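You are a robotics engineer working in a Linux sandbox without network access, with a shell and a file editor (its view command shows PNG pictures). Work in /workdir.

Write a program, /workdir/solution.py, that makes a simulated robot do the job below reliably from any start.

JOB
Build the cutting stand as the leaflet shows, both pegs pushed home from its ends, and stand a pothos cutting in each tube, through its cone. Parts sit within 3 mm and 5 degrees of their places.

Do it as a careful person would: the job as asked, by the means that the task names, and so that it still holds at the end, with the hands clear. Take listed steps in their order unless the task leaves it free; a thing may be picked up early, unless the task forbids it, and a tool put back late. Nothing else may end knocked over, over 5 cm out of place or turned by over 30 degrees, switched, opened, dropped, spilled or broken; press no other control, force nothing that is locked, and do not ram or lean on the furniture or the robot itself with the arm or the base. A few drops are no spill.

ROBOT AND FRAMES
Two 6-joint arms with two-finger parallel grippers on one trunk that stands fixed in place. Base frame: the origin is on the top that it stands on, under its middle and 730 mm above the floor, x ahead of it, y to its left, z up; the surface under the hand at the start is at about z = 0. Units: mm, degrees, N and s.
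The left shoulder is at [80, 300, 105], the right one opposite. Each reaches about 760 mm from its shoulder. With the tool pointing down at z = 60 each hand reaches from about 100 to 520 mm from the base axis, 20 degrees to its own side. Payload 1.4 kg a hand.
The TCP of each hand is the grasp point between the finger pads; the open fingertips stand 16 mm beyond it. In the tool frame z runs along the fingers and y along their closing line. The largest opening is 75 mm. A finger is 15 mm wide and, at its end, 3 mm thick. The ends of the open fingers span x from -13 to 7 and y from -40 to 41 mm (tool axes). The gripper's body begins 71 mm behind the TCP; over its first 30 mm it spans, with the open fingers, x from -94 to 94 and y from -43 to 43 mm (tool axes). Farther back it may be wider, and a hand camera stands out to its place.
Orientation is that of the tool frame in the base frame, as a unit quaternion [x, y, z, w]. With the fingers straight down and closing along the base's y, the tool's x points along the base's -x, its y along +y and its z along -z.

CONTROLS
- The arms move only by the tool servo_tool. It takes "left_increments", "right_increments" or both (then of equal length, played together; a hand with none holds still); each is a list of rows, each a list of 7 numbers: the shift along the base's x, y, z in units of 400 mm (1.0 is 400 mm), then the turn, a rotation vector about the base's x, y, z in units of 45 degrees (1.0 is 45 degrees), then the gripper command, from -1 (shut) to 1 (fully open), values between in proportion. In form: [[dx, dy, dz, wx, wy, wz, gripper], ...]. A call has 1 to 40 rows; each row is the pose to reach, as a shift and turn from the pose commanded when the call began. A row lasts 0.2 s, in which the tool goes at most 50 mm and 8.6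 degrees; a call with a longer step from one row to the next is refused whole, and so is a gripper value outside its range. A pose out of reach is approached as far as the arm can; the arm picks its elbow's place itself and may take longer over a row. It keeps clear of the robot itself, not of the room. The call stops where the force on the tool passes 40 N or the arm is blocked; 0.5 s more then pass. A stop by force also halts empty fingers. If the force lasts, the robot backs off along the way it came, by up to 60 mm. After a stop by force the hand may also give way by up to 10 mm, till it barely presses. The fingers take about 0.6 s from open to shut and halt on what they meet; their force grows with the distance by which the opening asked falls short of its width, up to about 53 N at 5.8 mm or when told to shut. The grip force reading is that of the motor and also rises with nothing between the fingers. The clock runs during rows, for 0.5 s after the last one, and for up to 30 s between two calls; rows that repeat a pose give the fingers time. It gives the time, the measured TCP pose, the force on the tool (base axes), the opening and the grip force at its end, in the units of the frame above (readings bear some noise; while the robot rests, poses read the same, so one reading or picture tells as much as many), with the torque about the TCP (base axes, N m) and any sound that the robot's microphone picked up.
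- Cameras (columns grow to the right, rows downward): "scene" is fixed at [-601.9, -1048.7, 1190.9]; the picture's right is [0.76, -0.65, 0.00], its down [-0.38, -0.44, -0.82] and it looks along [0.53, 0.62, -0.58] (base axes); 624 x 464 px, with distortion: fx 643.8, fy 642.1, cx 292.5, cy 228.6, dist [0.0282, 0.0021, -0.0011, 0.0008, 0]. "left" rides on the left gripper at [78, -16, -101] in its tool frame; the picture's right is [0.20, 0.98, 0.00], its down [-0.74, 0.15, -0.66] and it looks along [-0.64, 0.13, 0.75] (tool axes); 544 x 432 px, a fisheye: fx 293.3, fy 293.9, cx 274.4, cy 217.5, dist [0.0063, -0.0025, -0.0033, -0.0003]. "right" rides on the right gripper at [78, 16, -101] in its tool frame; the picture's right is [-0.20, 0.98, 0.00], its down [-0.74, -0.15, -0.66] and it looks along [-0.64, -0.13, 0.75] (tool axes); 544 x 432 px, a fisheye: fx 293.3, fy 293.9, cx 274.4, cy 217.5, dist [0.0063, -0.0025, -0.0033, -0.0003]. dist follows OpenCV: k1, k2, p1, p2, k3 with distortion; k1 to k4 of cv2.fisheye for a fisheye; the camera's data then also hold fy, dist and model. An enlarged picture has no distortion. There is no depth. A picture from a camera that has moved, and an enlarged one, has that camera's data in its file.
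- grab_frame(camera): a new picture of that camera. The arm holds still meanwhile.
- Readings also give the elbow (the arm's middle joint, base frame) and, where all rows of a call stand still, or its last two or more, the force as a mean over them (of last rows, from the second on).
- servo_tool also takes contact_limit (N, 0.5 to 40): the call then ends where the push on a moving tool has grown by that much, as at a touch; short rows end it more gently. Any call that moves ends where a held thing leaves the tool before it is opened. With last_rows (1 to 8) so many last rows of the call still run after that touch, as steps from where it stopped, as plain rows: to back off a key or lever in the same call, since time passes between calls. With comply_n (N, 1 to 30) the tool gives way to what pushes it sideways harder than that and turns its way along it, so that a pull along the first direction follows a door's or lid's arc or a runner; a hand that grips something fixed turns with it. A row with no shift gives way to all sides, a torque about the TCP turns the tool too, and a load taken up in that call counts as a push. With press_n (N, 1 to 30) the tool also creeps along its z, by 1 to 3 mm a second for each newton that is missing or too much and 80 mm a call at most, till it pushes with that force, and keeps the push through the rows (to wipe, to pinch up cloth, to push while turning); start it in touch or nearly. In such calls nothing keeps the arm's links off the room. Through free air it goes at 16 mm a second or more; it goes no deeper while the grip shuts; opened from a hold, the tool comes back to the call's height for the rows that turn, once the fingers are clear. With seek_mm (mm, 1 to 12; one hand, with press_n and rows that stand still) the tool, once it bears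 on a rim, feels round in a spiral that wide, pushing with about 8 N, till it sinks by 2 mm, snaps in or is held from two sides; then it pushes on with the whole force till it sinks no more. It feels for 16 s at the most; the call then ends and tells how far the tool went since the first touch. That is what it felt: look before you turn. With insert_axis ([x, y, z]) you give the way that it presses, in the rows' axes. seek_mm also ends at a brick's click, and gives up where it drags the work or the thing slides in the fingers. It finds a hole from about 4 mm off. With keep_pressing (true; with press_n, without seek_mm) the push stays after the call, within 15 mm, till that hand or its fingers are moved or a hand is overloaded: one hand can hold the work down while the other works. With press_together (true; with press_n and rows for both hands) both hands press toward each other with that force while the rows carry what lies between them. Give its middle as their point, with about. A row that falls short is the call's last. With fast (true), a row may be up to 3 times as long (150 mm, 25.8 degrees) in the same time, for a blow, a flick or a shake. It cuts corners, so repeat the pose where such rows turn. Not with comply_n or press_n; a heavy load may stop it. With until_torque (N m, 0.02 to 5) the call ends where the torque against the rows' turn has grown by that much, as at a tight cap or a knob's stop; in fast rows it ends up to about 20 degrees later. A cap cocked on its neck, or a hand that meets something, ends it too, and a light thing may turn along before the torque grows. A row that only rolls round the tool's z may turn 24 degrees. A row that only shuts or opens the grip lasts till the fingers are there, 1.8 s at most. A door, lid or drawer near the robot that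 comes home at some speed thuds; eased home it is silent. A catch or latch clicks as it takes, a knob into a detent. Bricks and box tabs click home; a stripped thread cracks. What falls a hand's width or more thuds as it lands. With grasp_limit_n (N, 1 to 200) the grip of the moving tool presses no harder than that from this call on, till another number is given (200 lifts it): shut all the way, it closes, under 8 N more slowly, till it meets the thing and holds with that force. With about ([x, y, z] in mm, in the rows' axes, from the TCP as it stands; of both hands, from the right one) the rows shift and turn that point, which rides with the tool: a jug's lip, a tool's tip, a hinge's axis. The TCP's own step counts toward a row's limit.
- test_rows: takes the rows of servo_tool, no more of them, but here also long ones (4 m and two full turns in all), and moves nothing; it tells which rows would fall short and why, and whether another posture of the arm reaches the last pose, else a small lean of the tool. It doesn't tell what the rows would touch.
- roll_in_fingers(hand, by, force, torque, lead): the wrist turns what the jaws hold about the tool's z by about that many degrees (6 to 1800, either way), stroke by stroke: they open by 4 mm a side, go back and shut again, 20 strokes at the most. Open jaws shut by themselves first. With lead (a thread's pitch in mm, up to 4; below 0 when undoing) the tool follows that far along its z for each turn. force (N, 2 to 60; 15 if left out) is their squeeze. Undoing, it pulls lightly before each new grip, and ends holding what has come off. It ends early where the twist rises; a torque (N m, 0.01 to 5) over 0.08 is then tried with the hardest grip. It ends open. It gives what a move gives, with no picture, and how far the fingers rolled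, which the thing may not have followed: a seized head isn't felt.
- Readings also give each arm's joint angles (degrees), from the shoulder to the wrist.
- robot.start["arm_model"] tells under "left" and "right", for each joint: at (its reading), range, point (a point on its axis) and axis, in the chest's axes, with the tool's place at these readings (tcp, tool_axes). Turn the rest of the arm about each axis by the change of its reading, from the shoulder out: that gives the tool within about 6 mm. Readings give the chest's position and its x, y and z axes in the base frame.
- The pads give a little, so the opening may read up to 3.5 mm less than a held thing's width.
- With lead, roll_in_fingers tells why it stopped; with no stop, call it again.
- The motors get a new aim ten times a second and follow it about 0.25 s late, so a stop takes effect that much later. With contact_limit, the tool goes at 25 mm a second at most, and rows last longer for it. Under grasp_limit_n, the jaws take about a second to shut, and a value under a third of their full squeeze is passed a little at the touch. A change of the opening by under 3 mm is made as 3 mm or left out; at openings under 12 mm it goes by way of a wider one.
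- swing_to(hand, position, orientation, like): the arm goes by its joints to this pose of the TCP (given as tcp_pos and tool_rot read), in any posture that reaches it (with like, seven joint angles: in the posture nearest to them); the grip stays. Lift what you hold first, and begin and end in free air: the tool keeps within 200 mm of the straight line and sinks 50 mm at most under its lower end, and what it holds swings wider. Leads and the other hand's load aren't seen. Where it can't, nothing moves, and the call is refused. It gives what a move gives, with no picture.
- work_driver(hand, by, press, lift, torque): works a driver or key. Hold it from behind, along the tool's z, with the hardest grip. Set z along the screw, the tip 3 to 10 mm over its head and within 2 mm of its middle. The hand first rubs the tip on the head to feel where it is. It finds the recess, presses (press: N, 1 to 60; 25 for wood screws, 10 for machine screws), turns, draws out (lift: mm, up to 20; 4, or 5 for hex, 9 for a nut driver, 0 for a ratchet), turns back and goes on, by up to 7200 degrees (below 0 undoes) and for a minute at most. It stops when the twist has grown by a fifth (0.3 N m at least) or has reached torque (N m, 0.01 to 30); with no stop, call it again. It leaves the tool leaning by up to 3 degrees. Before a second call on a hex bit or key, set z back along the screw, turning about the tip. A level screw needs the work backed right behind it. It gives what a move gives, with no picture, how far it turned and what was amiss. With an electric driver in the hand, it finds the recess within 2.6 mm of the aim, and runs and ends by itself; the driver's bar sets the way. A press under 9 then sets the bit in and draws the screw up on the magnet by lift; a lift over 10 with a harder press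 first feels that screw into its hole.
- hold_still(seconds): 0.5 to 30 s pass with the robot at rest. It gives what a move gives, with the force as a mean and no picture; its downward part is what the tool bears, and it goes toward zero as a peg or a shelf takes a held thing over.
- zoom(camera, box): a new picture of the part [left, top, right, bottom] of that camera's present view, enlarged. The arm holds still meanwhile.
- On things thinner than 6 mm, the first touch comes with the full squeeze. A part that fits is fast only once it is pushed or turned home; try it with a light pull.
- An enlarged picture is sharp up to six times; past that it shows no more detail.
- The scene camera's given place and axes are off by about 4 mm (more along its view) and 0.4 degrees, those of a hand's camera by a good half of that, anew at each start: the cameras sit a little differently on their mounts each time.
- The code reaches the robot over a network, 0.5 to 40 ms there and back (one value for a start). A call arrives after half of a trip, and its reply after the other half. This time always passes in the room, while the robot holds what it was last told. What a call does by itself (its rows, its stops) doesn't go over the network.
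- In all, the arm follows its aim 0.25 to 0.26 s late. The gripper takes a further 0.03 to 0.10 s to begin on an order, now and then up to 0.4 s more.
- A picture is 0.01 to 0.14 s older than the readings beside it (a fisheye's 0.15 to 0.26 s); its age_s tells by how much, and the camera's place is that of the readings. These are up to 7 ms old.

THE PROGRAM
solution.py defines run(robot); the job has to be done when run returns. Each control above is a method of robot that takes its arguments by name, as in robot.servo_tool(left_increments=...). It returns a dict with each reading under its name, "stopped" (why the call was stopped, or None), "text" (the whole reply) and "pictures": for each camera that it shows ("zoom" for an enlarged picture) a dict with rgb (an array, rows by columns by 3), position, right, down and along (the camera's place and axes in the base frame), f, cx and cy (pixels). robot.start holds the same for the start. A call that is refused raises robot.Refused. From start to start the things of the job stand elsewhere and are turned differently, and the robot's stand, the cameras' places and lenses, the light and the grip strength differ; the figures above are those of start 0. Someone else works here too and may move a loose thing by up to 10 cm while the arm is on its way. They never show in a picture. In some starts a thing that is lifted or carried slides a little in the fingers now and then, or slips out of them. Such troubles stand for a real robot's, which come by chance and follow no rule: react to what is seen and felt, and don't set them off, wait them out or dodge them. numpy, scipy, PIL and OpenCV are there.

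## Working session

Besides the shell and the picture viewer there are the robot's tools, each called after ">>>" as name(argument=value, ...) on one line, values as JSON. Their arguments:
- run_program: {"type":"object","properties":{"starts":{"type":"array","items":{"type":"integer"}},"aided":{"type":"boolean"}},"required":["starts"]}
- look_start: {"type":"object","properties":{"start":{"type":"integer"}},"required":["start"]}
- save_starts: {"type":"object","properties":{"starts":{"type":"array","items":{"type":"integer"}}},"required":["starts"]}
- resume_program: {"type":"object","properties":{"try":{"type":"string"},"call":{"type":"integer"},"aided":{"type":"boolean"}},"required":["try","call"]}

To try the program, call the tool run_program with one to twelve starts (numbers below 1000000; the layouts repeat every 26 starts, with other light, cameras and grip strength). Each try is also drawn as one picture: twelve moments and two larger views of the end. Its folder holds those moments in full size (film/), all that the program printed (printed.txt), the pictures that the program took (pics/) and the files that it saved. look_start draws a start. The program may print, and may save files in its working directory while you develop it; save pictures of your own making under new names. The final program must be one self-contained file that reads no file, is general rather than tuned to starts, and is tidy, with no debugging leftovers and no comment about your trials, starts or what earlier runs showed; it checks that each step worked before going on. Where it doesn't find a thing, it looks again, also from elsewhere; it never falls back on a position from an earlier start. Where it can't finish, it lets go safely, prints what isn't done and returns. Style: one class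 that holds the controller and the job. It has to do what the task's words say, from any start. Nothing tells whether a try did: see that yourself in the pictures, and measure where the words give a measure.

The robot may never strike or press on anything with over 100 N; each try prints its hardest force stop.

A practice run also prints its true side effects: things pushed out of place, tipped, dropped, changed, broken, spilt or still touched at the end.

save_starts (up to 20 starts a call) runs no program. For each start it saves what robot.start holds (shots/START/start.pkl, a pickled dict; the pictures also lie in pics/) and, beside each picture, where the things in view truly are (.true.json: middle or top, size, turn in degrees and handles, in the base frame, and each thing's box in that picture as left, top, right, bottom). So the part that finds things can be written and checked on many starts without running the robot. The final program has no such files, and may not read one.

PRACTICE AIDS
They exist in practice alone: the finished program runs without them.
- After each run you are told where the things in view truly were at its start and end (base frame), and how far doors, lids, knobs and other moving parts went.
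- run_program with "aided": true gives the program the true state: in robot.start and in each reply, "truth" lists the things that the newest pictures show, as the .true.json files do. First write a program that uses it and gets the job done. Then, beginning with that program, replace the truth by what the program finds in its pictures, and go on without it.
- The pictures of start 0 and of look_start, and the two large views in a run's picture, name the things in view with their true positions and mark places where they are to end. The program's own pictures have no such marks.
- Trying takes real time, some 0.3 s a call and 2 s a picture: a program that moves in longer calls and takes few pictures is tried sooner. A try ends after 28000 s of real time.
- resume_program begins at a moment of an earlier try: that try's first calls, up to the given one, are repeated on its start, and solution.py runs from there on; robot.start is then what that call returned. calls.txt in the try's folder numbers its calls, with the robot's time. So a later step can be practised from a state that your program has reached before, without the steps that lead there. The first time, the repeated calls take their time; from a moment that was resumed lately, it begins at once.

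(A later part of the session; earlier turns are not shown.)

```bash
cd /workdir && sed -n 1400,1850p core.py
```

```text
    def calibration_postures(self, hand, board, count):
        """Postures with the board in sight that together tell the most about the arm's errors."""
        arm = self.arms[hand]
        toward = np.degrees(np.arctan2(*(board - arm.nominal)[1::-1, 3]))
        a = self.rng.uniform((toward - 65, -35, 30, -30, -70, -105), (toward + 65, 65, 135, 80, 70, 105), (6000, 6))
        a = a[(self.tool(hand, a)[:, 2, 3] > 140) & (self.tool(hand, a)[:, 0, 3] > 60)]
        marks = apply(board, grid(span(200, 100), (-48, 48), (24,)))
        a = a[self.in_sight(hand, a, marks).mean(1) > 0.75][:400]
        a = a[self.clearance(hand, a, self.obstacles(hand, other_parked=True)) > 30]
        seen = self.board_in_camera(hand, arm.errors, a, np.zeros(len(a)), board)
        J = np.stack([untwist(inverse(seen) @ self.board_in_camera(hand, arm.errors + d, a, np.zeros(len(a)), board))
                      for d in np.diag(ERROR_SPREAD) * 0.01], -1) * 100
        J /= np.array([0.4, 0.4, 0.6, 0.3, 0.1, 0.1])[:, None] * (0.3 + norm(seen[:, :3, 3]) / 400)[:, None, None]
        chosen, known = [], np.eye(len(ERROR_SPREAD))
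        for _ in range(min(count, len(a))):
            gain = np.linalg.slogdet(np.eye(6) + J @ np.linalg.inv(known) @ np.swapaxes(J, 1, 2))[1]
            gain[chosen] = -9
            chosen.append(gain.argmax())
            known = known + J[chosen[-1]].T @ J[chosen[-1]]
        return list(a[chosen])

    def sight_board(self, hand, board, doubt):
        """Measures the board from where the hand's camera is, whose aim may be off by doubt degrees."""
        arm, form = self.arms[hand], SHAPES['board']
        view = self.look(hand, apply(board, corners(form.solids)), 10 + 4 * doubt)
        turns = grid(*[span(doubt, max(doubt / 8, 0.5))] * 3)
        poses = view.C @ twist(np.c_[0 * turns, turns]) @ inverse(view.C) @ board
        found = best_fit([view], form, board, poses, match(view, form, board, poses, 6), (40, 40, 40, 15, 15, 15))
        if found.share < 0.7 or found.count < 80:
            return None
        doubts = np.linalg.inv(found.information / 0.5 ** 2 + 1e-4 * np.eye(6)) + np.diag([0.2, 0.2, 0.2, 0.25, 0.04, 0.04]) ** 2
        return Record(hand=hand, read=arm.read, play=arm.play, seen=inverse(view.C) @ found.T,
                      weight=np.linalg.cholesky(np.linalg.inv(doubts)).T)

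    def adjust(self, sightings, guess):
        """Finds both arms' errors and the board's place from all sightings of the board."""
        n = len(ERROR_MEAN)
        spread = np.r_[ERROR_SPREAD, ERROR_SPREAD, 12, 12, 2]
        mean = np.r_[ERROR_MEAN, ERROR_MEAN, guess[:2, 3], yaw_of(guess)]
        groups = [(k, hand, {key: np.array([getattr(s, key) for s in sightings if s.hand == hand]) for key in ('read', 'play', 'seen', 'weight')})
                  for k, hand in enumerate(SIDE) if any(s.hand == hand for s in sightings)]

        def misses(x):
            return np.concatenate([(g['weight'] @ untwist(inverse(g['seen']) @ self.board_in_camera(
                hand, x[k * n:k * n + n], g['read'], g['play'], flat(*x[-3:])))[..., None])[..., 0] for k, hand, g in groups])

        x = mean.copy()
        for scale in (100, 12, 5, 4):
            miss = misses(x)
            J = np.stack([(misses(x + d) - miss).ravel() for d in np.diag(spread) * 0.01], -1) * 100
            weight = np.repeat(1 / (1 + (norm(miss) / scale) ** 2), 6)
            x += spread * np.linalg.solve(J.T @ (J * weight[:, None]) + np.eye(len(x)), -J.T @ (weight * miss.ravel()) - (x - mean) / spread)
        for k, arm in enumerate(self.arms.values()):
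            arm.errors = x[k * n:k * n + n]
            arm.foot = arm.nominal @ twist(arm.errors[FOOT])
        return flat(*x[-3:])

    def calibrate(self, guess):
        sightings, board = [], guess
        for hand in SIDE:
            mine = 0
            for _ in self.tour(hand, self.calibration_postures(hand, board, 12)):
                sighting = self.sight_board(hand, board, 7 if mine < 3 else 3)
                if sighting:
                    sightings.append(sighting)
                    mine += 1
                    if mine in (3, 6):
                        board = self.adjust(sightings, guess)
            if mine < 5:
                raise RuntimeError(f'the {hand} camera could not find the base board')
        return self.adjust(sightings, guess)

    # ------------------------------------------------------------ finding things

    def first_sight_of_board(self):
        """The board as the scene camera shows it; the arm on its side bows aside in case it hides the board."""
        views, form = [], SHAPES['board']
        hand = 'left' if self.scene_pose[1, 3] > 0 else 'right'
        self.park(OTHER[hand])
        for posture in (parked(hand), (95 * SIDE[hand], 25, 60, 60, 0, 0), (50 * SIDE[hand], 30, 60, 45, 0, 0)):
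            self.go(hand, np.array(posture, float))
            views += [self.look('scene', grid((200, 580), (y - 230, y + 230), (0, 30)), 0) for y in (-300, 0, 300)]
            guesses = [(score, locate(views, form, T, 8, (8, 8, 8, 0.4, 0.4, 3))) for T, score in spot(views, form, TABLE, 4, [])]
            score, found = max(guesses, key=lambda guess: guess[0] * guess[1].share)
            if score > 0.55 and found.share > 0.7:
                break
        return flat(*found.T[:2, 3], yaw_of(found.T))

    def missing(self, kind):
        return INVENTORY[kind][0] - sum(t.kind == kind for t in self.things)

    def greens(self, views, wanted=None):
        """The green in the views, without that of the known cuttings other than the wanted one."""
        cuttings = [t for t in self.known() if t.kind == 'cutting']
        printed = [s for t in self.things if t.kind in ('leaflet', 'carton') for s in moved(SHAPES[t.kind].solids[:1], t.T, 3)]
        blockers = self.blockers(*cuttings) + self.solids([t for t in self.known() if t.kind == 'tube'])
        maps = green_maps(views, blockers, None if wanted and wanted.T[2, 2] > 0.5 else printed)
        for thing in cuttings:
            for view, chart in zip(views, maps) if thing is not wanted else ():
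                erase_cutting(view, [chart], thing.T)
        return maps

    def guesses(self, kind, views, region, count, rest=None, base=0.0):
        """Fits for things of a kind that the views may show and that are not known yet, the likeliest first."""
        if kind == 'cutting':
            standing = [t.T @ hole @ ANY_YAW for t in self.known() if t.kind == 'block' for hole in IN_BLOCK]
            for T, score in spot_cuttings(views, self.greens(views), region, count, standing, self.rng):
                yield Record(T=T, share=score - 0.2)
            return
        form, blockers, rigid = SHAPES[kind], self.blockers(), self.solids([t for t in self.known() if t.kind != 'cutting'])
        for T, score in spot(views, form if rest is None else from_above(form, rest), region, count + 4, blockers, base):
            T = T if rest is None else T @ rest
            core = balls(moved(form.solids[:1], T), 12)[:, :3]
            if score > INVENTORY[kind][1] * (1 if rest is None else 0.5) and all(distance(s, core).min() > 0 for s in rigid):
                best = sorted(views, key=lambda v: -len(visible_edges(v, form, T, blockers)[0]))[:6]
                yield locate(best, form, T, 12 if kind in ('leaflet', 'carton') else 5, STANDING if rest is None else FALLEN, blockers)

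    def admit(self, kind, found):
        """Adds a thing that a fit has shown, after a closer look if the fit leaves doubt."""
        form, least = SHAPES[kind], INVENTORY[kind][2]
        if 0.6 * least < found.share < least + 0.08:
            views = self.close_views(corners(moved(form.solids, found.T)), 3, self.blockers())
            if not views:
                return
            if kind == 'cutting':
                T, score = fit_lying_cutting(views, self.greens(views), found.T, 5, self.rng)
                found = Record(T=T, share=score - 0.2)
            else:
                found = locate(views, form, found.T, 4, STANDING, self.blockers())
        if found.share > least:
            thing = self.add(kind, found.T)
            thing.host = self.holder_of(thing)
            for content, offset in IN_RACK if kind == 'rack' else ():
                self.add(content, found.T @ offset, thing)

    def take_stock(self):
        """Looks over the table, from ever new sides, until nothing is missing."""
        self.begin_search()
        views = []
        for count in (30, 10, 10):
            views += self.scan(TABLE, count, views)
            for kind in filter(self.missing, SOUGHT):
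                for found in self.guesses(kind, views, TABLE, self.missing(kind)):
                    self.admit(kind, found)
                    if not self.missing(kind):
                        break
            if not any(map(self.missing, SOUGHT)):
                break
        self.tabletop = np.vstack([self.tabletop, corners(self.solids(self.things))[:, :2]])
        self.room = POLE + moved(WALL, shift(x=max(705, self.tabletop[:, 0].max())))

    def survey(self):
        self.begin_search()
        self.board = self.add('board', self.calibrate(self.first_sight_of_board()))
        self.take_stock()

    # ------------------------------------------------------------ planning

    def access(self, hand, thing, part, stations, turns, usable, hosts, ignored=()):
        """For each grip: what it costs to hold the thing, best turned, at all stations; and the open hand's way from the first."""
        grip, turned = grid(np.flatnonzero(usable), np.arange(len(turns))).T
        local = turns[turned] @ part.grips[grip]
        poses = stations[0] @ local
        others = self.obstacles(hand, [thing, *hosts, *ignored], True)
        fingers = hand_balls(hand, part.opening)

        def cost_at(poses):
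            _, first, back = np.unique(poses.reshape(-1, 16).round(1) + 0, axis=0, return_index=True, return_inverse=True)
            a = self.solve(hand, poses[first])
            slack, cost = self.slack(hand, a), np.full(len(a), np.inf)
            low = apply(poses[first], fingers[:, :3])[..., 2].min(1)
            i = np.flatnonzero((slack > 1.5) & (low > -0.3))
            near = self.clearance(hand, a[i], self.solids(hosts), part.opening, floor=-1.5, far=6)
            i, near = i[near > 1], near[near > 1]
            gap = self.clearance(hand, a[i], others, part.opening, floor=-20, far=20)
            cost[i] = np.where(gap > -2, 150 / np.maximum(gap + 5, 1) ** 2 + 1.5 / near + 8 / slack[i] + 0.01 * abs(a[i, 4]), np.inf)
            return cost[back.ravel()]

        def clear_of_thing(local):
            points = apply(local, fingers[:, :3]).reshape(-1, 3)
            gaps = np.min([distance(s, points) for s in SHAPES[thing.kind].solids], 0)
            return (gaps.reshape(len(local), -1) - fingers[:, 3]).min(1) > 1

        cost = np.zeros(len(poses))
        for station in stations:
            i = np.flatnonzero(np.isfinite(cost))
            cost[i] = np.maximum(cost[i], cost_at(station @ local[i])) if len(i) else 0
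        best, ways = np.full(len(poses), np.inf), np.zeros((len(poses), 3))
        for back, up, along, length, extra in RETREATS:
            way = length * unit(up * np.eye(3)[2] + poses[:, :3, :3] @ (along, 0, -back))
            total = np.where(best > cost + extra + 1, cost + extra, np.inf)
            for share in (1, 0.6, 0.3, 0):
                i = np.flatnonzero(np.isfinite(total))
                if len(i):
                    away = shift(*(share * way[i]).T) @ poses[i]
                    clear = clear_of_thing(inverse(stations[0] @ turns[turned[i]]) @ away)
                    total[i] += np.where(clear, cost_at(away) / 5 if share else 0, np.inf)
            ways[total < best], best = way[total < best], np.minimum(best, total)
        best += min(thing.mishaps, 3) * self.rng.uniform(0, 1, len(best))
        out = Record(cost=np.full(len(usable), np.inf), turn=np.zeros((len(usable), 4, 4)), way=np.zeros((len(usable), 3)), stations=stations)
        order = np.argsort(-best)
        out.cost[grip[order]], out.turn[grip[order]], out.way[grip[order]] = best[order], turns[turned[order]], ways[order]
        return out

    def usable(self, part, ways=None):
        """For each hand, the grips that serve these ways; without ways, all."""
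        return {hand: np.isfinite(ways[hand].cost) if ways else np.ones(len(part.grips), bool) for hand in SIDE}

    def possible(self, ways):
        return any(np.isfinite(way.cost).any() for way in ways.values())

    def ways_to_take(self, thing, part, T, others=None, ignored=()):
        """How each hand can take a thing at T, or leave it there, by the grips that also serve the other ways."""
        hosts, lift, turns, way = [], np.array([0, 0, part.lift]), part.symmetry, ENTRIES[thing.kind]
        if T is thing.T and thing.host is self.board:
            hosts, lift = self.stand(), (T @ way.frame)[:3, 2] * (way.depth + 12)
        elif T is thing.T and thing.host:
            hosts, lift = [thing.host], np.array([0, 0, max(part.lift, SHAPES[thing.host.kind].level + 10 - T[2, 3])])
        if thing.kind == 'cutting':
            turns = turn('z', [(np.degrees(np.arctan2(T[2, 1], T[2, 0])) + 7.5) % 15 - 7.5])
        stations = shift(*np.outer(lift, np.linspace(0, 1, int(norm(lift) / 45) + 2))) @ T
        return {hand: self.access(hand, thing, part, stations, turns, usable, hosts, ignored) for hand, usable in self.usable(part, others).items()}

    def ways_to_seat(self, thing, part, seat, others=None, ignored=()):
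        turns, way = self.leaf_turns(seat) if thing.kind == 'cutting' else part.symmetry, ENTRIES[thing.kind]
        stations = self.before_seat(thing.kind, seat, np.linspace(way.last, way.depth + 12, int(way.depth / 45) + 2))
        stations = np.vstack([stations, [self.board.T @ way.lookout @ inverse(self.board.T) @ stations[-1]]])
        hosts = self.stand()
        return {hand: self.access(hand, thing, part, stations, turns, usable, hosts, ignored) for hand, usable in self.usable(part, others).items()}

    def leaf_turns(self, seat):
        """The turns of a cutting in a seat that keep its leaf off the free seats and the other leaves."""
        others = [apply(inverse(self.board.T) @ t.T, (0, 35, 205)) for t in self.things if t.kind == 'cutting' and t.seat is not None]
        others = np.array(others + [other[:3, 3] for other in self.free_seats('cutting') if not np.array_equal(other, seat)])
        return ANY_YAW[norm(apply(seat @ ANY_YAW, (0, 50, 0))[:, None, :2] - others[:, :2]).min(1) > 42]

    def before_seat(self, kind, seat, gap, aside=np.eye(4)):
        """A part's pose on its way into a seat."""
        frame = ENTRIES[kind].frame
        return self.board.T @ seat @ frame @ shift(z=gap) @ aside @ inverse(frame)

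    def best_move(self, thing, part, takes, leaves, seat=None):
        """The best hand and grip for both ends of a move; None if no grip serves both."""
        costs = {hand: part.cost + takes[hand].cost + leaves[hand].cost for hand in SIDE}
        hand = min(SIDE, key=lambda hand: costs[hand].min())
        i = costs[hand].argmin()
        if not np.isfinite(costs[hand][i]):
            return None
        take, leave = (Record(way=ways[hand].way[i], stations=ways[hand].stations) for ways in (takes, leaves))
        turned = takes[hand].turn[i]
        return Record(cost=costs[hand][i], hand=hand, thing=thing, part=part, seat=seat, take=take, leave=leave,
                      grip=turned @ part.grips[i], turn=leaves[hand].turn[i] @ inverse(turned))

    def cheapest(self, moves, fair=FAIR_COST, count=1):
        """The cheapest of the moves, of which no more are worked out once so many have a fair cost."""
        found = []
        for move in filter(None, moves):
            found.append(move)
            if sum(m.cost < fair for m in found) == count:
                break
        return min(found, key=lambda m: m.cost, default=None)

    def free_places(self, thing, rest, near, avoided=()):
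        """Poses in which a thing could rest on the bare table, amid where things were found; those first that are roomy and near a point."""
        n = 2000
        poses = flat(*self.rng.uniform((140, -660, 0), (580, 660, 360), (n, 3)).T) @ rest
        body = balls(SHAPES[thing.kind].solids, 14)
        points = apply(poses, body[:, :3]).reshape(-1, 3)
        feet = [s for arm in self.arms.values() for s in moved([drum(0, 100, 75)], arm.foot)]
        solids = self.room + feet + self.solids([t for t in self.things if t is not thing]) + list(avoided)
        rim = ConvexHull(self.tabletop).equations
        inside = 30 - (points[:, :2] @ rim[:, :2].T + rim[:, 2]).max(1)
        room = (np.min([inside] + [distance(s, points) for s in solids], 0).reshape(n, -1) - body[:, 3]).min(1)
        far = norm(apply(poses, body[:, :3].mean(0))[:, :2] - near)
        order = np.argsort(far / 8 - np.minimum(room, 60) + self.rng.uniform(0, 25, n))
        return poses[order[room[order] > 15][:40]]

    def rests_for(self, thing):
        """The poses to let go of a thing in: the proper one, or else one that leaves it no worse than it lies."""
        kind, up = thing.kind, thing.T[2, :3]
        if kind == 'cutting':
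            return [lying(thing.T)]
        rank = np.argmin([abs(R[2, 2] - up[2]) if len(GRIPS[kind][0].symmetry) > 1 else norm(R[2, :3] - up) for R in rests(kind)])
        topples = [(goal, on_origin(kind, R)) for R, goal in TOPPLES.get(kind, ()) if goal < rank]
        return [T for _, T in sorted(list(enumerate(rests(kind)[:rank + 1])) + topples, key=lambda option: option[0])]

    def plan_direct(self, thing, seat, ignored=()):
        def moves():
            for part in GRIPS[thing.kind]:
                takes = self.ways_to_take(thing, part, thing.T, ignored=ignored)
                yield self.best_move(thing, part, takes, self.ways_to_seat(thing, part, seat, takes, ignored), seat)

        return self.cheapest(moves())

    def plan_relay(self, thing, seat, ignored=()):
        """A move to a place from which a hand can take the thing to its seat."""
        usual = GRIPS[thing.kind][0]
        leaves = self.ways_to_seat(thing, usual, seat, ignored=ignored)
        seater = min(SIDE, key=lambda hand: leaves[hand].cost.min())

        def moves():
            for part in GRIPS[thing.kind] if self.possible(leaves) else ():
                takes = self.ways_to_take(thing, part, thing.T, ignored=ignored)
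                taker = min(SIDE, key=lambda hand: takes[hand].cost.min())
                near = (280, 180 * (SIDE[taker] + SIDE[seater]))
                for T in self.free_places(thing, self.rests_for(thing)[0], near) if self.possible(takes) else ():
                    first = self.best_move(thing, part, takes, self.ways_to_take(thing, part, T, takes, ignored))
                    second = first and self.best_move(thing, usual, self.ways_to_take(thing, usual, T, leaves, ignored), leaves)
                    if second:
                        first.cost = max(first.cost, second.cost) + 0.2 * min(first.cost, second.cost) + DETOUR
                        yield first

        return self.cheapest(moves(), FAIR_COST + DETOUR, 3)

    def places_for(self, thing, part, takes, rest, avoided=()):
        """A move that takes a thing to a roomy place away from the board."""
        avoided = moved(SHAPES['board'].solids, self.board.T, 50) + list(avoided)
        places = self.free_places(thing, rest, (330, 1.3 * thing.T[1, 3]), avoided) if self.possible(takes) else ()
        return self.cheapest((self.best_move(thing, part, takes, self.ways_to_take(thing, part, T, takes)) for T in places), count=3)

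    def plan_aside(self, thing, avoided=(), ignored=()):
        """A move that takes a thing elsewhere and puts it as nearly right as can be."""
        self.measured(thing)
        takes = [(part, self.ways_to_take(thing, part, thing.T, ignored=ignored)) for part in GRIPS[thing.kind]]
        moves = (self.cheapest(self.places_for(thing, part, ways, rest, avoided) for part, ways in takes) for rest in self.rests_for(thing))
        return next(filter(None, moves), None)

    def loose(self, *kinds):
        return [t for t in self.things if t.kind in kinds and t.seat is None]

    def gap(self, thing, solids):
        body = balls(self.solids([thing]), 5)
        return min((distance(s, body[:, :3]) - body[:, 3]).min() for s in solids)

    def lying_on(self, thing):
        """The loose cuttings that a thing would carry along if it were lifted."""
        swept = [s for z in range(10, 130, 6) for s in moved(self.solids([thing]), shift(z=z))]
        return [t for t in self.loose('cutting') if t is not thing and self.gap(t, swept) < 2]

    def plan_clearing(self, thing, seat):
        """A move that takes another loose thing out of the way of this one."""
        others = [t for t in self.loose('peg', 'tube', 'cone', 'cutting') if t is not thing]
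        move = self.cheapest(plan(thing, seat, others) for plan in (self.plan_direct, self.plan_relay)) or self.plan_aside(thing, (), others)
        if not move:
            return None
        poses = [T @ grip for end, grip in ((move.take, move.grip), (move.leave, move.turn @ move.grip))
                 for T in (*end.stations, shift(*end.way) @ end.stations[0])]
        lane = [s for a in self.solve(move.hand, np.array(poses)) for s in self.arm_solids(move.hand, a=a, opening=move.part.opening)]
        blockers = self.lying_on(thing) or sorted((t for t in others if self.gap(t, lane) < 8), key=lambda t: self.gap(t, lane))
        return self.cheapest(self.plan_aside(t, moved(lane, np.eye(4), 15)) for t in blockers if t.moves < MOST_MOVES)

    def next_move(self, kind, seats):
        """The most direct of the moves that bring a step forward."""
        things = sorted(self.loose(kind), key=lambda t: t.T[1, 3])
        seats = sorted(seats, key=lambda seat: (self.board.T @ seat)[1, 3])
        order = sorted(np.ndindex(len(things), len(seats)), key=lambda p: (abs(p[0] - p[1]), things[p[0]].mishaps))
        pairs = [(things[i], seats[j]) for i, j in order]
        free = [(thing, seat) for thing, seat in pairs if not self.lying_on(thing)]

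        def moves():
            yield from (self.measured(thing) and self.plan_direct(thing, seat) for thing, seat in free)
            yield from (self.measured(thing) and self.plan_relay(thing, seat) for thing, seat in free[:len(things)] if thing.moves < MOST_MOVES)
            yield from (self.measured(thing) and self.plan_clearing(thing, seat) for thing, seat in pairs[:len(things)])

        return (self.cheapest(self.plan_aside(cutting) for cutting in self.lying_on(self.board) if cutting.host is not self.board)
                or self.cheapest(moves()) or self.cheapest(self.plan_aside(thing) for thing in things if thing.moves < MOST_MOVES))

    # ------------------------------------------------------------ checking by eye

    def stand(self):
        return [self.board] + [t for t in self.things if t.seat is not None and t.kind != 'cutting']

    def free_seats(self, kind):
        return [seat for seat in STEPS[kind] if not any(t.kind == kind and np.array_equal(t.seat, seat) for t in self.things)]

    def nearest_seat(self, thing):
        return min(self.free_seats(thing.kind), key=lambda seat: norm((self.board.T @ seat - thing.T)[:3, 3]))

    def offset(self, thing, seat):
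        """How far a part is short of a seat, and how far beside the way into it."""
        way = ENTRIES[thing.kind]
        poses = inverse(self.board.T @ seat) @ thing.T @ GRIPS[thing.kind][0].symmetry
        off = min((apply(poses, way.foot) - way.foot) @ way.frame[:3, :3], key=lambda off: norm(off).max())
        return off[:, 2].max(), norm(off[:, :2]).max()

    def holder_of(self, thing):
        holders = [t for t in self.things if t.kind in ('rack', 'block') and t is not thing and thing.T[2, 2] > 0.9]
        return next((t for t in holders if distance(self.solids([t])[0], apply(thing.T, [(0, 0, 5)])) < -3), None)

    def host_of(self, thing):
        """The board, the rack or the block, if a part sticks in it."""
        if thing.kind in STEPS:
            way, (gap, aside) = ENTRIES[thing.kind], self.offset(thing, self.nearest_seat(thing))
            if -way.leeway[0] - 2 < gap < way.depth + (4 if thing.kind == 'peg' else -2) and aside < way.leeway[1] and thing.T[2, 2] > 0.95:
                return self.board
        return self.holder_of(thing)

    def note(self, thing, T):
        """Notes a measured pose, and whether a part has reached its seat; a peg has only once it has been squeezed home."""
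        self.put(thing, T)
        thing.lost, thing.host = False, self.host_of(thing)
        if thing.host is self.board and thing.kind != 'peg':
            self.accept(thing)

    def accept(self, thing):
        seat = self.nearest_seat(thing)
        if self.offset(thing, seat)[0] < ENTRIES[thing.kind].leeway[0]:
            thing.seat, thing.T = seat, thing.T if thing.kind == 'cutting' else self.board.T @ seat

    def round_seat(self, seat):
        """Points that span the stand near a seat."""
        top = corners(self.solids(self.stand()))[:, 2].max()
        return apply(self.board.T, grid(np.clip(seat[0, 3] + np.array([-110, 110]), -200, 200), (-48, 48), (24, top)))

    def sight(self, views, thing, T, doubt, spread=STANDING):
        """A fit for a thing that should be near T, together with what is fixed in it."""
        if thing.kind == 'cutting':
            maps = self.greens(views, thing)
            if thing.host is self.board:
                T = fit_standing_cutting(views, maps, self.board.T @ self.nearest_seat(thing), self.rng)[0]
                return Record(T=T, share=green_share(views, maps, T) - 0.1)
            T, score = fit_lying_cutting(views, maps, T, doubt, self.rng)
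            return Record(T=T, share=score - 0.1)
        members = [thing] + [t for t in self.known() if t.host is thing and t.seat is not None and t.kind not in ('tube', 'cutting')]
        form = joined([(SHAPES[t.kind], inverse(thing.T) @ t.T) for t in members]) if members[1:] else SHAPES[thing.kind]
        blockers = self.blockers(*members) + moved(self.solids([t for t in self.things if t.lost and t.host is thing]), np.eye(4), 2)
        if thing.host is self.board and spread is not FALLEN:
            way, seat = ENTRIES[thing.kind], self.board.T @ self.nearest_seat(thing)
            found = locate_along(views, form, seat, (seat @ way.frame)[:3, 2] * way.depth, 8 * (thing.kind == 'tube'), blockers)
        else:
            aligned = spread is STANDING and (thing.host or thing.kind == 'plate' and len(views) == 1)
            found = locate(views, form, T, doubt, LOOSE if aligned else spread, blockers)
        found.share *= min(found.count / 25, 1)
        if thing.kind in WARMTHS and not thing.host and warmth(views, form, found.T, blockers) < WARMTHS[thing.kind]:
            found.share /= 2
        return found

    def find_stand(self, views, doubt=5):
        """Notes where exactly the stand stands, if the views show it."""
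        found = self.sight(views, self.board, flat(*self.board.T[:2, 3], yaw_of(self.board.T)), doubt)
        seen = found.share > 0.5 and found.count > 60
        if seen:
            self.put(self.board, found.T)
        return seen

    def find_again(self, hand, thing):
        """Looks at a thing from where the hand is and notes where exactly it stands, if it is there."""
        if thing.host is self.board:
            self.find_stand([self.look(hand, self.round_seat(self.nearest_seat(thing)))])
        view = self.look(hand, corners(self.solids([thing])), 18)
        if thing.kind == 'cutting':
```

```bash
cd /workdir && sed -n 1850,2291p core.py; cat dev.py dev_b.py dev_d.py
```

```text
        if thing.kind == 'cutting':
            if thing.views:
                T = self.sight(thing.views + [view, view], thing, thing.T, 1.5).T
                thing.T = T @ turn('z', -untwist(inverse(thing.T) @ T)[5])
            return bool(thing.views) and greenness([view], self.greens([view], thing), thing.T[None])[0] > 0.4
        found = self.sight([view], thing, thing.T, 7)
        seen = found.share > (0.35 if norm((found.T - thing.T)[:3, 3]) < 4 and thing.kind in ('tube', 'cone') else 0.45)
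        if seen:
            self.note(thing, found.T)
        return seen

    def look_closely(self, thing, poses, album=None):
        """Looks from several sides whether a thing is near one of the poses, and notes it there; the album keeps the views."""
        points, in_stand = corners(moved(SHAPES[thing.kind].solids, poses[0])), thing.host is self.board
        if in_stand:
            points = np.vstack([points, self.round_seat(self.nearest_seat(thing))[1::2]])
        views = self.close_views(points, 4 if thing.kind == 'cutting' else 3, self.blockers(thing), 35 if in_stand else 50)
        if not views:
            return False
        if album is not None:
            album += views
        if in_stand:
            self.find_stand(views)
        fits = [self.sight(views, thing, T, 5 if thing.kind == 'cutting' else 12) for T in poses]
        best = max(fits, key=lambda found: found.share)
        if thing.kind in STEPS and thing.kind != 'cutting' and best.share < 0.75:
            best = max([best] + [self.sight(views, thing, T, 12, FALLEN) for T in poses], key=lambda found: found.share - 0.1 * (found is not best))
        if best.share > (0.5 if thing.kind in STEPS else INVENTORY[thing.kind][2]):
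            thing.views = views if thing.kind == 'cutting' else None
            self.note(thing, best.T)
        return not thing.lost

    def measured(self, thing):
        """Measures a lying cutting from close by, unless that has been done."""
        if thing.kind == 'cutting' and not thing.views:
            thing.lost = True
            if not self.look_closely(thing, [thing.T]):
                raise RuntimeError('a cutting is not where it was')
        return True

    def search(self, thing, views, region):
        """Looks closely at the places where the views may show a thing, standing or fallen over, on the table or on another thing."""
        tops = {round(SHAPES[t.kind].level + t.T[2, 3]) for t in self.known() if t.kind in ('board', 'rack', 'block', 'rail')
                and self.gap(thing, moved(self.solids([t]), shift(z=-t.T[2, 3]))) < 50}
        small = thing.kind in TUMBLES
        guesses = [found for base in {0} | (tops if small else set()) for rest in [None] + rests(thing.kind)[1:]
                   for found in self.guesses(thing.kind, views, region, 1, rest, base) if found.share > 0.3]
        guesses = [found.T for found in sorted(guesses, key=lambda found: -found.share)]
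        for _ in range(3):
            middles = [apply(T, SHAPES[thing.kind].solids[0].T[:3, 3]) for T in guesses]
            near = [norm(middle - middles[0]) < 35 for middle in middles]
            if guesses and self.look_closely(thing, [T for T, close in zip(guesses, near) if close][:5]):
                return True
            guesses = [T for T, close in zip(guesses, near) if not close]
        return False

    def find_lost(self, thing):
        """Looks for a thing that is not as expected: at its place, where its host has got to, round that place, then all over the table."""
        self.begin_search()
        views = []
        if self.look_closely(thing, [thing.T], views):
            return
        host, thing.host = thing.host, None
        if host:
            host.lost, before = True, host.T
            self.find_lost(host)
            thing.T = host.T @ inverse(before) @ thing.T
            if norm((host.T - before)[:3, 3]) > 6 and self.look_closely(thing, [thing.T]):
                return
        body = corners(self.solids([thing]))[:, :2]
        for reach, count in ((130, 7), (260, 9), (2000, 25), (2000, 15)):
            region = np.maximum(body.min(0) - reach, TABLE[0]) // CELL * CELL, np.minimum(body.max(0) + reach, TABLE[1])
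            views += self.scan(region, count, views)
            if self.search(thing, views, region):
                return
        raise RuntimeError(f'the {thing.kind} cannot be found')

    def sight_cutting_in_hand(self, hand, views, spread):
        """The held cutting's pose in the tool frame, and how well the views bear that out."""
        thing, tool = self.arms[hand].held, self.tool(hand)
        pivot = axes(np.cross(tool[:3, 1], thing.T[:3, 2]), tool[:3, 1], thing.T[:3, 2], tool[:3, 3])
        maps = self.greens(views, thing)
        T = fit_cutting(views, maps, thing.T, pivot, np.array(spread), self.rng)[0]
        return Record(T=inverse(tool) @ T, share=green_share(views, maps, T) - 0.15)

    def note_grip(self, hand, found):
        arm = self.arms[hand]
        if found.share > 0.45:
            arm.grip, arm.held.T = found.T, self.tool(hand) @ found.T
        return found.share > 0.45

    def check_grip(self, hand):
        """Looks at what the hand holds and notes how it sits between the fingers; of a cutting, this tells only that it is there."""
        arm, tool = self.arms[hand], self.tool(hand)
        thing, form, blockers = arm.held, SHAPES[arm.held.kind], self.blockers(arm.held)
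        body, spread = corners(self.solids([thing])), HELD.get(thing.kind, SLIDING)
        view = self.look(hand, body, 12)
        if thing.kind == 'cutting':
            return self.sight_cutting_in_hand(hand, [view], (1, 0.5, 4, 0.5, 10, 12)).share > 0.45
        fits = [locate_held(view, form, tool, arm.grip, 6, spread, blockers)]
        if fits[0].share < 0.7:
            view = self.look(hand, np.vstack([body, body - (0, 0, 50)]), 20)
            for slid in (0, 18, 36, 54):
                grip = shift(*-slid * tool[2, :3] * (1, 0, 1)) @ arm.grip
                fits.append(locate_held(view, form, tool, grip, 13, spread, blockers))
                fits[-1].share -= 0.04 + slid / 600
                if min(distance(s, np.zeros((1, 3))) for s in moved(form.solids, fits[-1].T)) > 16:
                    fits.pop()
        return self.note_grip(hand, max(fits, key=lambda found: found.share))

    def witness_grip(self, hand, views):
        """Notes how a thing sits between the fingers, as the other hand's views show it."""
        thing = self.arms[hand].held
        if thing.kind == 'cutting':
            return any(self.note_grip(hand, self.sight_cutting_in_hand(hand, views, spread)) for spread in ((3, 3, 4, 3, 7, 14), (4, 4, 14, 5, 25, 50)))
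        found = locate(views, SHAPES[thing.kind], thing.T, 6, SEATED, self.blockers(thing))
        return self.note_grip(hand, Record(T=inverse(self.tool(hand)) @ found.T, share=found.share * min(found.count / 40, 1)))

    def sight_seat(self, move, witnessed):
        """Measures the held part and the stand; where that is asked or the hand's own camera cannot see both, the other hand's does."""
        hand, kind, way = move.hand, move.thing.kind, ENTRIES[move.thing.kind]
        lookout = self.board.T @ way.lookout @ inverse(self.board.T) @ self.tool(hand, self.aim_at_seat(move, way.depth + 12))
        self.go_to(hand, lookout)
        self.settle(hand, lookout, tries=1)
        gripped = kind != 'cutting' and self.check_grip(hand)
        if gripped and not witnessed and self.find_stand([self.look(hand, self.round_seat(move.seat))]):
            return
        points = np.vstack([corners(self.solids([move.thing])), self.round_seat(move.seat)[1::2]])
        for _ in range(2):
            views = self.close_views(points, 3, self.blockers(move.thing), 35)
            if not views:
                raise RuntimeError(f'the other hand cannot look at the {kind}')
            gripped, stands = self.witness_grip(hand, views) or gripped, self.find_stand(views)
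            if gripped and stands:
                break
        self.park(OTHER[hand])
        if not stands:
            self.board.lost = True
            raise RuntimeError('the stand is not where it was')
        if not gripped:
            raise RuntimeError(f'the {kind} cannot be seen in the hand')

    # ------------------------------------------------------------ handling

    def hover(self, move, T):
        """Brings the open hand to where it begins its way to a grip at T."""
        self.set_fingers(move.hand, move.part.opening)
        self.go_to(move.hand, shift(*move.take.way) @ T)
        self.settle(move.hand, shift(*move.take.way) @ T, tries=1)

    def close_in(self, move, T):
        """Takes the open fingers round a thing; fingertips that belong on the table are set down on it."""
        hand, way = move.hand, unit(move.take.way)
        lowest = apply(T, hand_balls(hand, move.part.opening)[:, :3])[:, 2].min()
        for back, tolerance in ((20, 1.2), (7 if lowest < 2 else 0, 1.0)):
            self.glide(hand, shift(*back * way) @ T, 30)
            self.settle(hand, shift(*back * way) @ T, tolerance, tries=3)
        if lowest < 2:
            self.glide(hand, shift(z=-lowest - 2) @ T, 12)

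    def holds(self, move):
        return self.arms[move.hand].opening > 1.5 and self.reply[move.hand + '_finger_force'] > 0.6

    def holds_well(self, move):
        return self.holds(move) and -4.5 < self.arms[move.hand].opening - move.part.width < 2.5

    def pinch(self, hand):
        """Closes the fingers lightly on a stem.

        Under a force limit, the first touch would come with the full squeeze. So an opening just short of the stem's width is
        asked for, as often as it takes for the fingers to stop where they hold it.
        """
        for count in range(24):
            self.set_fingers(hand, 4.7 if count < 8 else 4.4, grasp_limit_n=200)
            force = self.reply[hand + '_finger_force']
            if force > np.interp(count, (7, 15), (3, 1.8)) or force < 0.6 and self.arms[hand].opening < 4.6:
                return
            self.set_fingers(hand, self.rng.uniform(8.5, 12))

    def take(self, move):
        hand, thing, part, arm = move.hand, move.thing, move.part, self.arms[move.hand]
        self.hover(move, thing.T @ move.grip)
        if not self.find_again(hand, thing):
            thing.lost = True
            raise RuntimeError(f'the {thing.kind} is not where it was')
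        if thing.seat is not None:
            return
        thing.lost = True
        self.close_in(move, thing.T @ move.grip)
        self.pinch(hand) if thing.kind == 'cutting' else self.set_fingers(hand, 0, grasp_limit_n=part.force)
        if not self.holds_well(move):
            self.let_go(hand, part.opening, move.take.way)
            raise RuntimeError(f'the fingers missed the {thing.kind}')
        off = untwist(inverse(self.tool(hand)) @ thing.T @ move.grip) * (1, 0, 1, 0, 1, 0)
        arm.held, arm.move, arm.grip = thing, move, twist(off) @ inverse(move.grip)
        thing.host, thing.views, thing.lost = None, None, False
        self.glide(hand, move.take.stations[-1] @ inverse(move.take.stations[0]) @ self.tool(hand))
        if not (self.check_grip(hand) or self.holds_well(move)):
            self.lose(hand)

    def let_go(self, hand, opening, way):
        self.arms[hand].held = None
        self.command(hand, np.tile(self.arms[hand].read, (2, 1)))
        self.set_fingers(hand, opening)
        self.glide(hand, shift(*way) @ self.tool(hand))
        self.settle(hand, self.tool(hand), tries=1)

    def release(self, move, T):
        """Lets go of a thing that should now rest at T, and looks whether it does."""
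        thing = move.thing
        thing.T, thing.lost, thing.host = T, True, None if move.seat is None else self.board
        self.let_go(move.hand, move.part.opening, move.leave.way)
        if thing.kind != 'cutting':
            self.find_again(move.hand, thing)
            thing.lost |= move.seat is not None and thing.seat is None and thing.kind != 'peg'

    def to_tool(self, move):
        """The tool's pose in the frame of the place that the held thing is to take; a cutting may take it with any roll."""
        T = move.turn @ inverse(self.arms[move.hand].grip)
        return turn('z', -untwist(T @ inverse(move.turn @ move.grip))[5]) @ T if move.thing.kind == 'cutting' else T

    def set_down(self, move):
        hand, place = move.hand, move.leave.stations[0]
        self.go_to(hand, move.leave.stations[-1] @ self.to_tool(move))
        self.check_grip(hand)
        T = place @ self.to_tool(move)
        self.glide(hand, shift(z=12) @ T)
        self.settle(hand, shift(z=12) @ T, 2)
        self.glide(hand, shift(z=-2) @ T, 15)
        move.thing.moves += 1
        self.release(move, toppled(move.thing.kind, place) @ move.turn)

    def put_away(self, hand):
        """Sets down a thing that could not be brought to where it was meant to go; if nowhere else, then where it came from."""
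        arm = self.arms[hand]
        move, thing = arm.move, arm.held
        self.back_out(move)
        part = Record(**{**vars(move.part), 'grips': inverse(arm.grip)[None], 'cost': np.zeros(1), 'symmetry': np.eye(4)[None]})
        takes = {h: Record(cost=np.array([0 if h == hand else np.inf]), turn=np.eye(4)[None], way=[move.take.way], stations=move.take.stations)
                 for h in SIDE}
        thing.T = move.take.stations[0].copy()
        moves = (self.places_for(thing, part, takes, rest) for rest in self.rests_for(thing))
        arm.move = next(filter(None, moves), Record(**{**vars(move), 'leave': move.take, 'turn': np.eye(4), 'seat': None}))
        self.set_down(arm.move)

    # ------------------------------------------------------------ fitting

    def aim_at_seat(self, move, gap, x=0.0, y=0.0, tilt=0.0, push_x=0.0, push_y=0.0, push=0.0):
        """The postures for the held part so far short of its seat, with its foot so far aside, so tilted and so pushed.

        x and y run away from the wrist. A part that is deep in its hole swings about the rim.
        """
        kind, way, to_tool = move.thing.kind, ENTRIES[move.thing.kind], self.to_tool(move)
        sx, sy = np.where((inverse(way.frame) @ move.turn @ move.grip)[:2, 2] < 0, -1, 1)
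        swing = np.degrees((way.depth - gap > 45) / np.maximum(way.depth - gap, 1))
        aside = shift(sx * x, sy * y) @ turn('y', sx * (way.tilt[0] * tilt - swing * x)) @ turn('x', sy * (swing * y - way.tilt[1] * tilt))
        force = np.stack(np.broadcast_arrays(sx * push_x, sy * push_y, -push), -1) @ (self.board.T @ move.seat @ way.frame)[:3, :3].T
        poses = self.before_seat(kind, move.seat, gap, aside) @ to_tool
        return self.pressing(move.hand, poses, apply(inverse(to_tool), way.foot).mean(0), force)

    def left_to_go(self, move):
        return self.offset(move.thing, move.seat)[0]

    def line_up(self, move, *aim):
        """Brings the held part, in free air, exactly before its seat."""
< truncated lines 266-334 >
...     raise RuntimeError(f'the {kind} does not go into its seat')

    def stir_home(self, tube):
        """Takes hold of a tube that stands in its hole but beside its dimple, and stirs it in."""
        move = self.plan_direct(tube, self.nearest_seat(tube))
        if not move:
            raise RuntimeError('no hand can stir the tube home')
        move.take.stations = move.take.stations[:1]
        tube.mishaps += 1
        self.take(move)
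        if self.arms[move.hand].held:
            self.stir(move, 0)
            self.wiggle(move.hand, self.aim_at_seat(move, 0), GENTLE[7:])
            self.release(move, self.board.T @ move.seat @ move.turn)

    def squeeze_home(self, peg):
        """Squeezes a peg that sticks in its hole; the opening of the fingers tells whether its head has met the upright."""
        seat = self.nearest_seat(peg)
        stations = (self.board.T @ seat)[None]
        ways = {hand: self.access(hand, peg, SQUEEZE, stations, SQUEEZE.symmetry, usable, self.stand()) for hand, usable in self.usable(SQUEEZE).items()}
        move = self.best_move(peg, SQUEEZE, ways, ways)
        if not move:
            raise RuntimeError('no hand can squeeze the peg home')
        hand, way = move.hand, unit(move.take.way)
        self.hover(move, self.board.T @ seat @ move.grip)
        self.find_stand([self.look(hand, self.round_seat(seat))])
        T, peg.lost = self.board.T @ seat @ shift(x=min(20 - self.offset(peg, seat)[0], 0)) @ move.grip, True
        self.glide(hand, shift(*8 * way) @ T)
        self.settle(hand, shift(*8 * way) @ T, 1.0)
        self.wiggle(hand, self.reach(hand, shift(*np.outer(way, np.linspace(8, 0, len(GENTLE)))) @ T))
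        self.set_fingers(hand, 0, grasp_limit_n=200)
        self.set_fingers(hand, 0)
        home = abs(self.arms[hand].opening - SQUEEZE.width) < 1
        self.let_go(hand, SQUEEZE.opening, move.take.way)
        if not self.find_again(hand, peg):
            self.find_lost(peg)
        if home and peg.host is self.board:
            self.accept(peg)
        if peg.seat is None:
            peg.mishaps += 1
            raise RuntimeError('the peg is not home yet')

    # ------------------------------------------------------------ the job

    def advance(self, kind):
        """Does the next thing that a step needs."""
        holding, lost = [hand for hand in SIDE if self.arms[hand].held], [t for t in self.things if t.lost]
        if holding:
            return self.put_away(holding[0])
        if not self.board:
            return self.survey()
        if lost:
            return self.find_lost(lost[0])
        if not self.loose(kind):
            return self.take_stock()
        self.searching = False
        for thing in self.loose('peg', 'tube'):
            if thing.host is self.board:
                return self.squeeze_home(thing) if thing.kind == 'peg' else self.stir_home(thing)
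        move = self.next_move(kind, self.free_seats(kind))
        if not move:
            raise RuntimeError(f'no {kind} can be brought to its seat')
        move.thing.mishaps += 1
        self.take(move)
        if self.arms[move.hand].held:
            self.set_down(move) if move.seat is None else self.mount(move)
        move.thing.mishaps -= 1

    def step(self, kind):
        """Works at a step until all its seats are filled; False if troubles do not end."""
        troubles = 0
        for _ in range(12 * len(STEPS[kind]) + 20):
            if not self.free_seats(kind) or troubles > 6 + 2 * len(STEPS[kind]):
                break
            try:
                self.advance(kind)
            except Exception as trouble:
                troubles += 1
                print(f'{kind}: {trouble}')
        return not self.free_seats(kind)

    def lay_down(self, hand):
        """Lowers what the hand holds until it bears on something, and lets go."""
        arm = self.arms[hand]
        a = self.solve(hand, shift(z=-np.arange(0, 600, 4)) @ self.tool(hand))
        a = a[:np.cumprod(self.slack(hand, a) > -1).sum()]
        gaps = self.clearance(hand, a, self.obstacles(hand), load=self.load(hand))
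        self.follow(hand, a[:np.cumprod(gaps > 0).sum() + 1], 30)
        self.let_go(hand, arm.move.part.opening, (0, 0, HOVER))

    def finish(self):
        """Frees the hands and takes them clear of everything."""
        for hand, arm in self.arms.items():
            for action in (self.put_away, self.lay_down, self.park):
                try:
                    if arm.held or action == self.park:
                        action(hand)
                except Exception as trouble:
                    print(trouble)

    def work(self):
        done = all(self.step(kind) for kind in STEPS)
        self.finish()
        left = [f'{len(self.free_seats(kind))} x {kind}' for kind in STEPS if self.free_seats(kind)]
        print('The stand is built and the cuttings stand in it.' if done else 'Not done: ' + ', '.join(left))


def run(robot):
    Builder(robot).work()

import sys, pickle, time, glob, re, traceback
np.set_printoptions(precision=1, suppress=True, linewidth=200)
LOG = open('log.txt', 'w', buffering=1); T0 = time.time()
START = int(re.search(r'start(\d+)', os.getcwd()).group(1)) if 'start' in os.getcwd() else -1
def log(*a): print(f'[{R.n} {time.time()-T0:.0f}s]', *a, file=LOG)
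class Spy:
    def __init__(s, r): s.r, s.n, s.start, s.Refused, s.t = r, 0, r.start, r.Refused, r.start['time_s']
    def __getattr__(s, k):
        def f(**kw):
            try: rep = getattr(s.r, k)(**kw)
            except s.Refused as x: log('REFUSED', k, x, kw); raise
            s.n += 1; before, s.t = s.t, rep.get('time_s', s.t)
            if k == 'servo_tool' and not rep.get('stopped') and s.t - before < 0.2 * len(next(iter(kw.values()))): log('REPLY SHORT', rep['text'])
            if rep.get('stopped') or 'press_n' in kw or 'sound' in rep: log('REPLY', k, 'tcp', rep.get('left_tcp_pos'), rep.get('right_tcp_pos'), {a: v for a, v in kw.items() if 'incr' not in a}, rep.get('stopped'), [l for l in rep['text'].split('\n') if not re.match(r'(left|right|chest|time_s)', l)])
            return rep
        return f
def checkpoint(b, tag):
    b.take_reply(b.robot.hold_still(seconds=0.5))
    pickle.dump((R.n, {k: v for k, v in b.__dict__.items() if k not in ('robot', 'scan')}), open(f'/workdir/state/{START}_{R.t:.1f}.pkl', 'wb'))
    log('CHECKPOINT', tag, 'call', R.n, f'{START}_{R.t:.1f}')
def fmt(T): return f'({T[0,3]:.1f},{T[1,3]:.1f},{T[2,3]:.1f} yaw {yaw_of(T):.1f} tilt {np.degrees(np.arccos(min(1,T[2,2]))):.1f})'
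PIC = [0]
def save(view, items, tag):
    im = np.ascontiguousarray((view.image // 64).astype(np.uint8))
    for form, T, bl in items:
        if form is SHAPES['cutting']: cv2.polylines(im, [pixels(view, apply(inverse(view.C) @ T, CUTTING_OUTLINE)).astype(np.int32)], False, (255, 0, 0), 1); continue
        for p in visible_edges(view, form, T, bl, 7)[1]: cv2.circle(im, (int(p[0]*16+.5), int(p[1]*16+.5)), 12, (255, 0, 0), -1, cv2.LINE_AA, 4)
    u = view.C[2, :2]; im = np.ascontiguousarray(np.rot90(im, int(np.round(np.arctan2(u[0], -u[1]) / np.pi * 2)) % 4))
    PIC[0] += 1; cv2.putText(im, f'{PIC[0]} c{R.n} {tag}', (4, 20), 0, .7, (255, 255, 0), 2)
    cv2.imwrite(f'v{PIC[0]:03d}_{tag.split()[0]}.jpg', im[..., ::-1])
def keep(tag, views, *args):
    V = [Record(**{**v.__dict__, 'image': cv2.imencode('.jpg', (v.image // 64).astype(np.uint8), [1, 97])[1]}) for v in views]
    pickle.dump((tag, R.n, V, args), open(f'k{PIC[0]:03d}.pkl', 'wb'))
_bf = best_fit
def best_fit(views, form, T, poses, scores, spread, blockers=()):
    r = _bf(views, form, T, poses, scores, spread, blockers)
    caller = sys._getframe(1).f_code.co_name
    if caller in ('locate', 'locate_along'):
        name = next((k for k, v in SHAPES.items() if v is form), 'stand')
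        if 0 < len(views) < 5:
            for v in views: save(v, [(form, r.T, blockers)], f'{name} {r.share:.2f}')
            keep(caller, views, form if name == 'stand' else name, T, spread, blockers, r.T)
        log(caller, name, len(views), f'pic {PIC[0]} share {r.share:.2f} n {r.count}', 'moved', untwist(inverse(T) @ r.T), fmt(r.T))
    return r
_held = locate_held
def locate_held(view, form, tool, grip, doubt, spread, blockers):
    r = _held(view, form, tool, grip, doubt, spread, blockers); save(view, [(form, tool @ r.T, blockers)], f'held {r.share:.2f}')
    keep('held', [view], next(k for k, v in SHAPES.items() if v is form), tool, grip, doubt, blockers, r.T)
    log('held', f'pic {PIC[0]} share {r.share:.2f} n {r.count}', 'slid', untwist(r.T @ inverse(grip)))
    return r
def wrap(name, show):
    f = getattr(Builder, name)
    def g(self, *a, **k):
        r = f(self, *a, **k); m = show(self, r, *a, **k)
        if m is not None: log(name, m)
        return r
    setattr(Builder, name, g)
wrap('settle', lambda b, r, h, T, tolerance=.7, points=((0, 0, 0),), **k: f'{r} {(apply(b.tool(h), points) - apply(T, points)).ravel()} rot {untwist(b.tool(h) @ inverse(T))[3:]}')
LAST = [None]
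def once(m):
    if m != LAST[0]: LAST[0] = m; return m
wrap('left_to_go', lambda b, r, m: once(f'{r:.1f} {untwist(inverse(b.board.T @ m.seat) @ m.thing.T @ inverse(m.turn))} F {b.reply[m.hand + "_contact_force"]} w {b.arms[m.hand].opening}'))
for name in ('set_down', 'mount'): wrap(name, lambda b, r, m: f'=== {m.thing.kind}{m.thing.serial} ' + st(b, m.thing))
def st(b, t): return f"{'SEATED' if t.seat is not None else 'LOST' if t.lost else 'loose'} host {t.host and t.host.kind} {fmt(t.T)}"
for name in ('find_lost', 'squeeze_home'): wrap(name, lambda b, r, t, *a: f'=== {t.kind}{t.serial} ' + st(b, t))
wrap('offset', lambda b, r, t, s: f'{t.kind}{t.serial} gap {r[0]:.1f} aside {r[1]:.1f}' if sys._getframe(2).f_code.co_name == 'host_of' and r[1] < 40 else None)
class Abort(BaseException): pass
TROUBLES = []; MAXTROUBLE = 6; MAXTIME = 5400
_adv = Builder.advance
def advance(self, kind):
    if self.board: checkpoint(self, kind)
    if time.time() - T0 > MAXTIME: print('abort: time'); raise Abort
    try: return _adv(self, kind)
    except (RuntimeError, R.Refused) as x:
        log('=== TROUBLE', x, [f.name for f in traceback.extract_tb(x.__traceback__)][2:]); TROUBLES.append(str(x))
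        if len(TROUBLES) >= MAXTROUBLE or TROUBLES.count(str(x)) >= 3: print('abort:', TROUBLES); raise Abort
        raise
    except Exception: log(traceback.format_exc()); print('crash', traceback.format_exc().splitlines()[-1]); raise Abort
Builder.advance = advance
_take = Builder.take
def take(self, m): log(f'=== take {m.thing.kind}{m.thing.serial} ' + desc(self, m)); return _take(self, m)
Builder.take = take
_fc = fit_cutting
def fit_cutting(views, maps, T, pivot, spread, rng, lying=False):
    r = _fc(views, maps, T, pivot, spread, rng, lying)
    if len(views) < 8:
        for v in views[-1:] if len(views) > 4 else views: save(v, [(SHAPES['cutting'], r[0], [])], f'cutting {r[1]:.2f}')
        keep('cutting', views, T, pivot, spread, r)
        log('fit_cutting', len(views), f'pic {PIC[0]} score {r[1]:.2f}', untwist(inverse(pivot) @ r[0] @ inverse(T) @ pivot), fmt(r[0]))
    return r
wrap('set_fingers', lambda b, r, h, o, **k: f'{h} {o} -> {b.arms[h].opening} force {b.reply[h + "_finger_force"]}')
wrap('go', lambda b, r, h, a: None if r else f'FAILED {h} {a}')
def desc(b, m):
    G = m.grip; T = m.thing.T @ G; f = [i for i, p in enumerate(GRIPS[m.thing.kind]) if p is m.part]
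    return f"{fmt(m.thing.T)} {m.hand}{f} cost {m.cost:.1f} {'seat %.0f' % m.seat[0,3] if m.seat is not None else 'RELAY ' + fmt(m.leave.stations[0])} tcp {G[:3,3].round()} lean {np.degrees(np.arccos(-G[2,2])):.0f} a {b.solve(m.hand,T).round()}"
def chart(b, views):
    c = overhead(views, 8, TABLE, [])
    im = np.clip(np.exp(c[..., :1] + c[..., 1:2] * np.array([.5, 0, -.5]) + c[..., 2:3] * np.array([-.3, .7, -.3])) * 1.6, 0, 255).astype(np.uint8)
    for t in b.things:
        for s in moved(SHAPES[t.kind].solids, t.T):
            cv2.polylines(im, [cv2.convexHull(((corners([s])[:, :2] - TABLE[0]) / CELL)[:, ::-1].astype(np.int32))], True, (255, 0, 0), 1)
    cv2.imwrite('map.png', im[::-1, ::-1, ::-1])
def begin(robot):
    global R
    R = Spy(robot)
    if robot.start['time_s'] < 1: return Builder(R)
    else:
        b = Builder.__new__(Builder); b.robot = R
        f = min(glob.glob(f'/workdir/state/{START}_*.pkl'), key=lambda f: abs(float(f[:-4].split('_')[-1]) - R.t))
        R.n, d = pickle.load(open(f, 'rb')); b.__dict__.update(d); log('resumed', f, R.t)
    return b
_stock = Builder.take_stock
def take_stock(b):
    V = []; sc = b.scan
    def scan(*a): v = sc(*a); V.extend(v); log('scan', len(v), [k for k in INVENTORY if b.missing(k)]); return v
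    b.scan = scan
    try: _stock(b)
    finally: del b.scan
    chart(b, V); keep('survey', V); os.rename(f'k{PIC[0]:03d}.pkl', 'survey.pkl')
    for t in b.things: log(t.serial, t.kind, fmt(t.T))
    log('=== missing', [k for k in INVENTORY if b.missing(k)], 'cpu', time.process_time())
Builder.take_stock = take_stock
_search = Builder.search
def search(b, thing, views, region):
    PIC[0] += 1; keep('search', views, thing.serial, region); log('search', f'k{PIC[0]:03d}', len(views), region); return _search(b, thing, views, region)
Builder.search = search
_gs = green_share
def green_share(views, maps, T):
    r = _gs(views, maps, T); log('green_share', f'{r:.2f} marks', int(green_marks(views, maps, T[None])[1][0] @ CUTTING_MARKS[:, 3].clip(0))); return r
_wa = warmth
def warmth(views, form, T, blockers):
    r = _wa(views, form, T, blockers); log('warmth', f'{r:.2f}'); return r
def run(robot):
    b = begin(robot)
    try:
        b.work()
        log('=== END', [k for k in STEPS if b.free_seats(k)], 'sim', R.t, 'cpu', time.process_time())
    except Abort: pass
DROPS = {182: [('tube', 4), ('cutting', 2)], 183: [('cone', 4), ('cutting', 1)], 185: [('tube', 3), ('cutting', 3)], 186: [('cone', 3), ('cutting', 4)],
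         187: [('tube', 4), ('cutting', 4)], 189: [('cone', 4), ('cutting', 2)], 190: [('tube', 2), ('cutting', 3)], 191: [('cone', 2), ('cutting', 3)],
         193: [('tube', 4), ('cutting', 3)], 194: [('cone', 4), ('cutting', 4)]}
MAXTROUBLE = 12; MAXTIME = 5000
_go = Builder.go
def go(b, hand, goal):
    held = b.arms[hand].held
    done = b.__dict__.setdefault('dropped', [])
    key = held and (held.kind, len(STEPS[held.kind]) - len(b.free_seats(held.kind)) + 1)
    if held and key in DROPS.get(START, ()) and key not in done and b.arms[hand].move.seat is not None:
        done.append(key); way = b.find_way(hand, goal)
        if way:
            share = np.random.default_rng(START + len(done)).uniform(0.05, 0.95); n = int(share * len(way[0])) + 1
            b.follow(hand, way[0][:n], np.clip(5 * way[1][:n], 45, 190))
            log('=== INJECT', key, f'{share:.2f}', fmt(held.T)); b.set_fingers(hand, min(b.arms[hand].opening + 7, 75))
    return _go(b, hand, goal)
Builder.go = go
```

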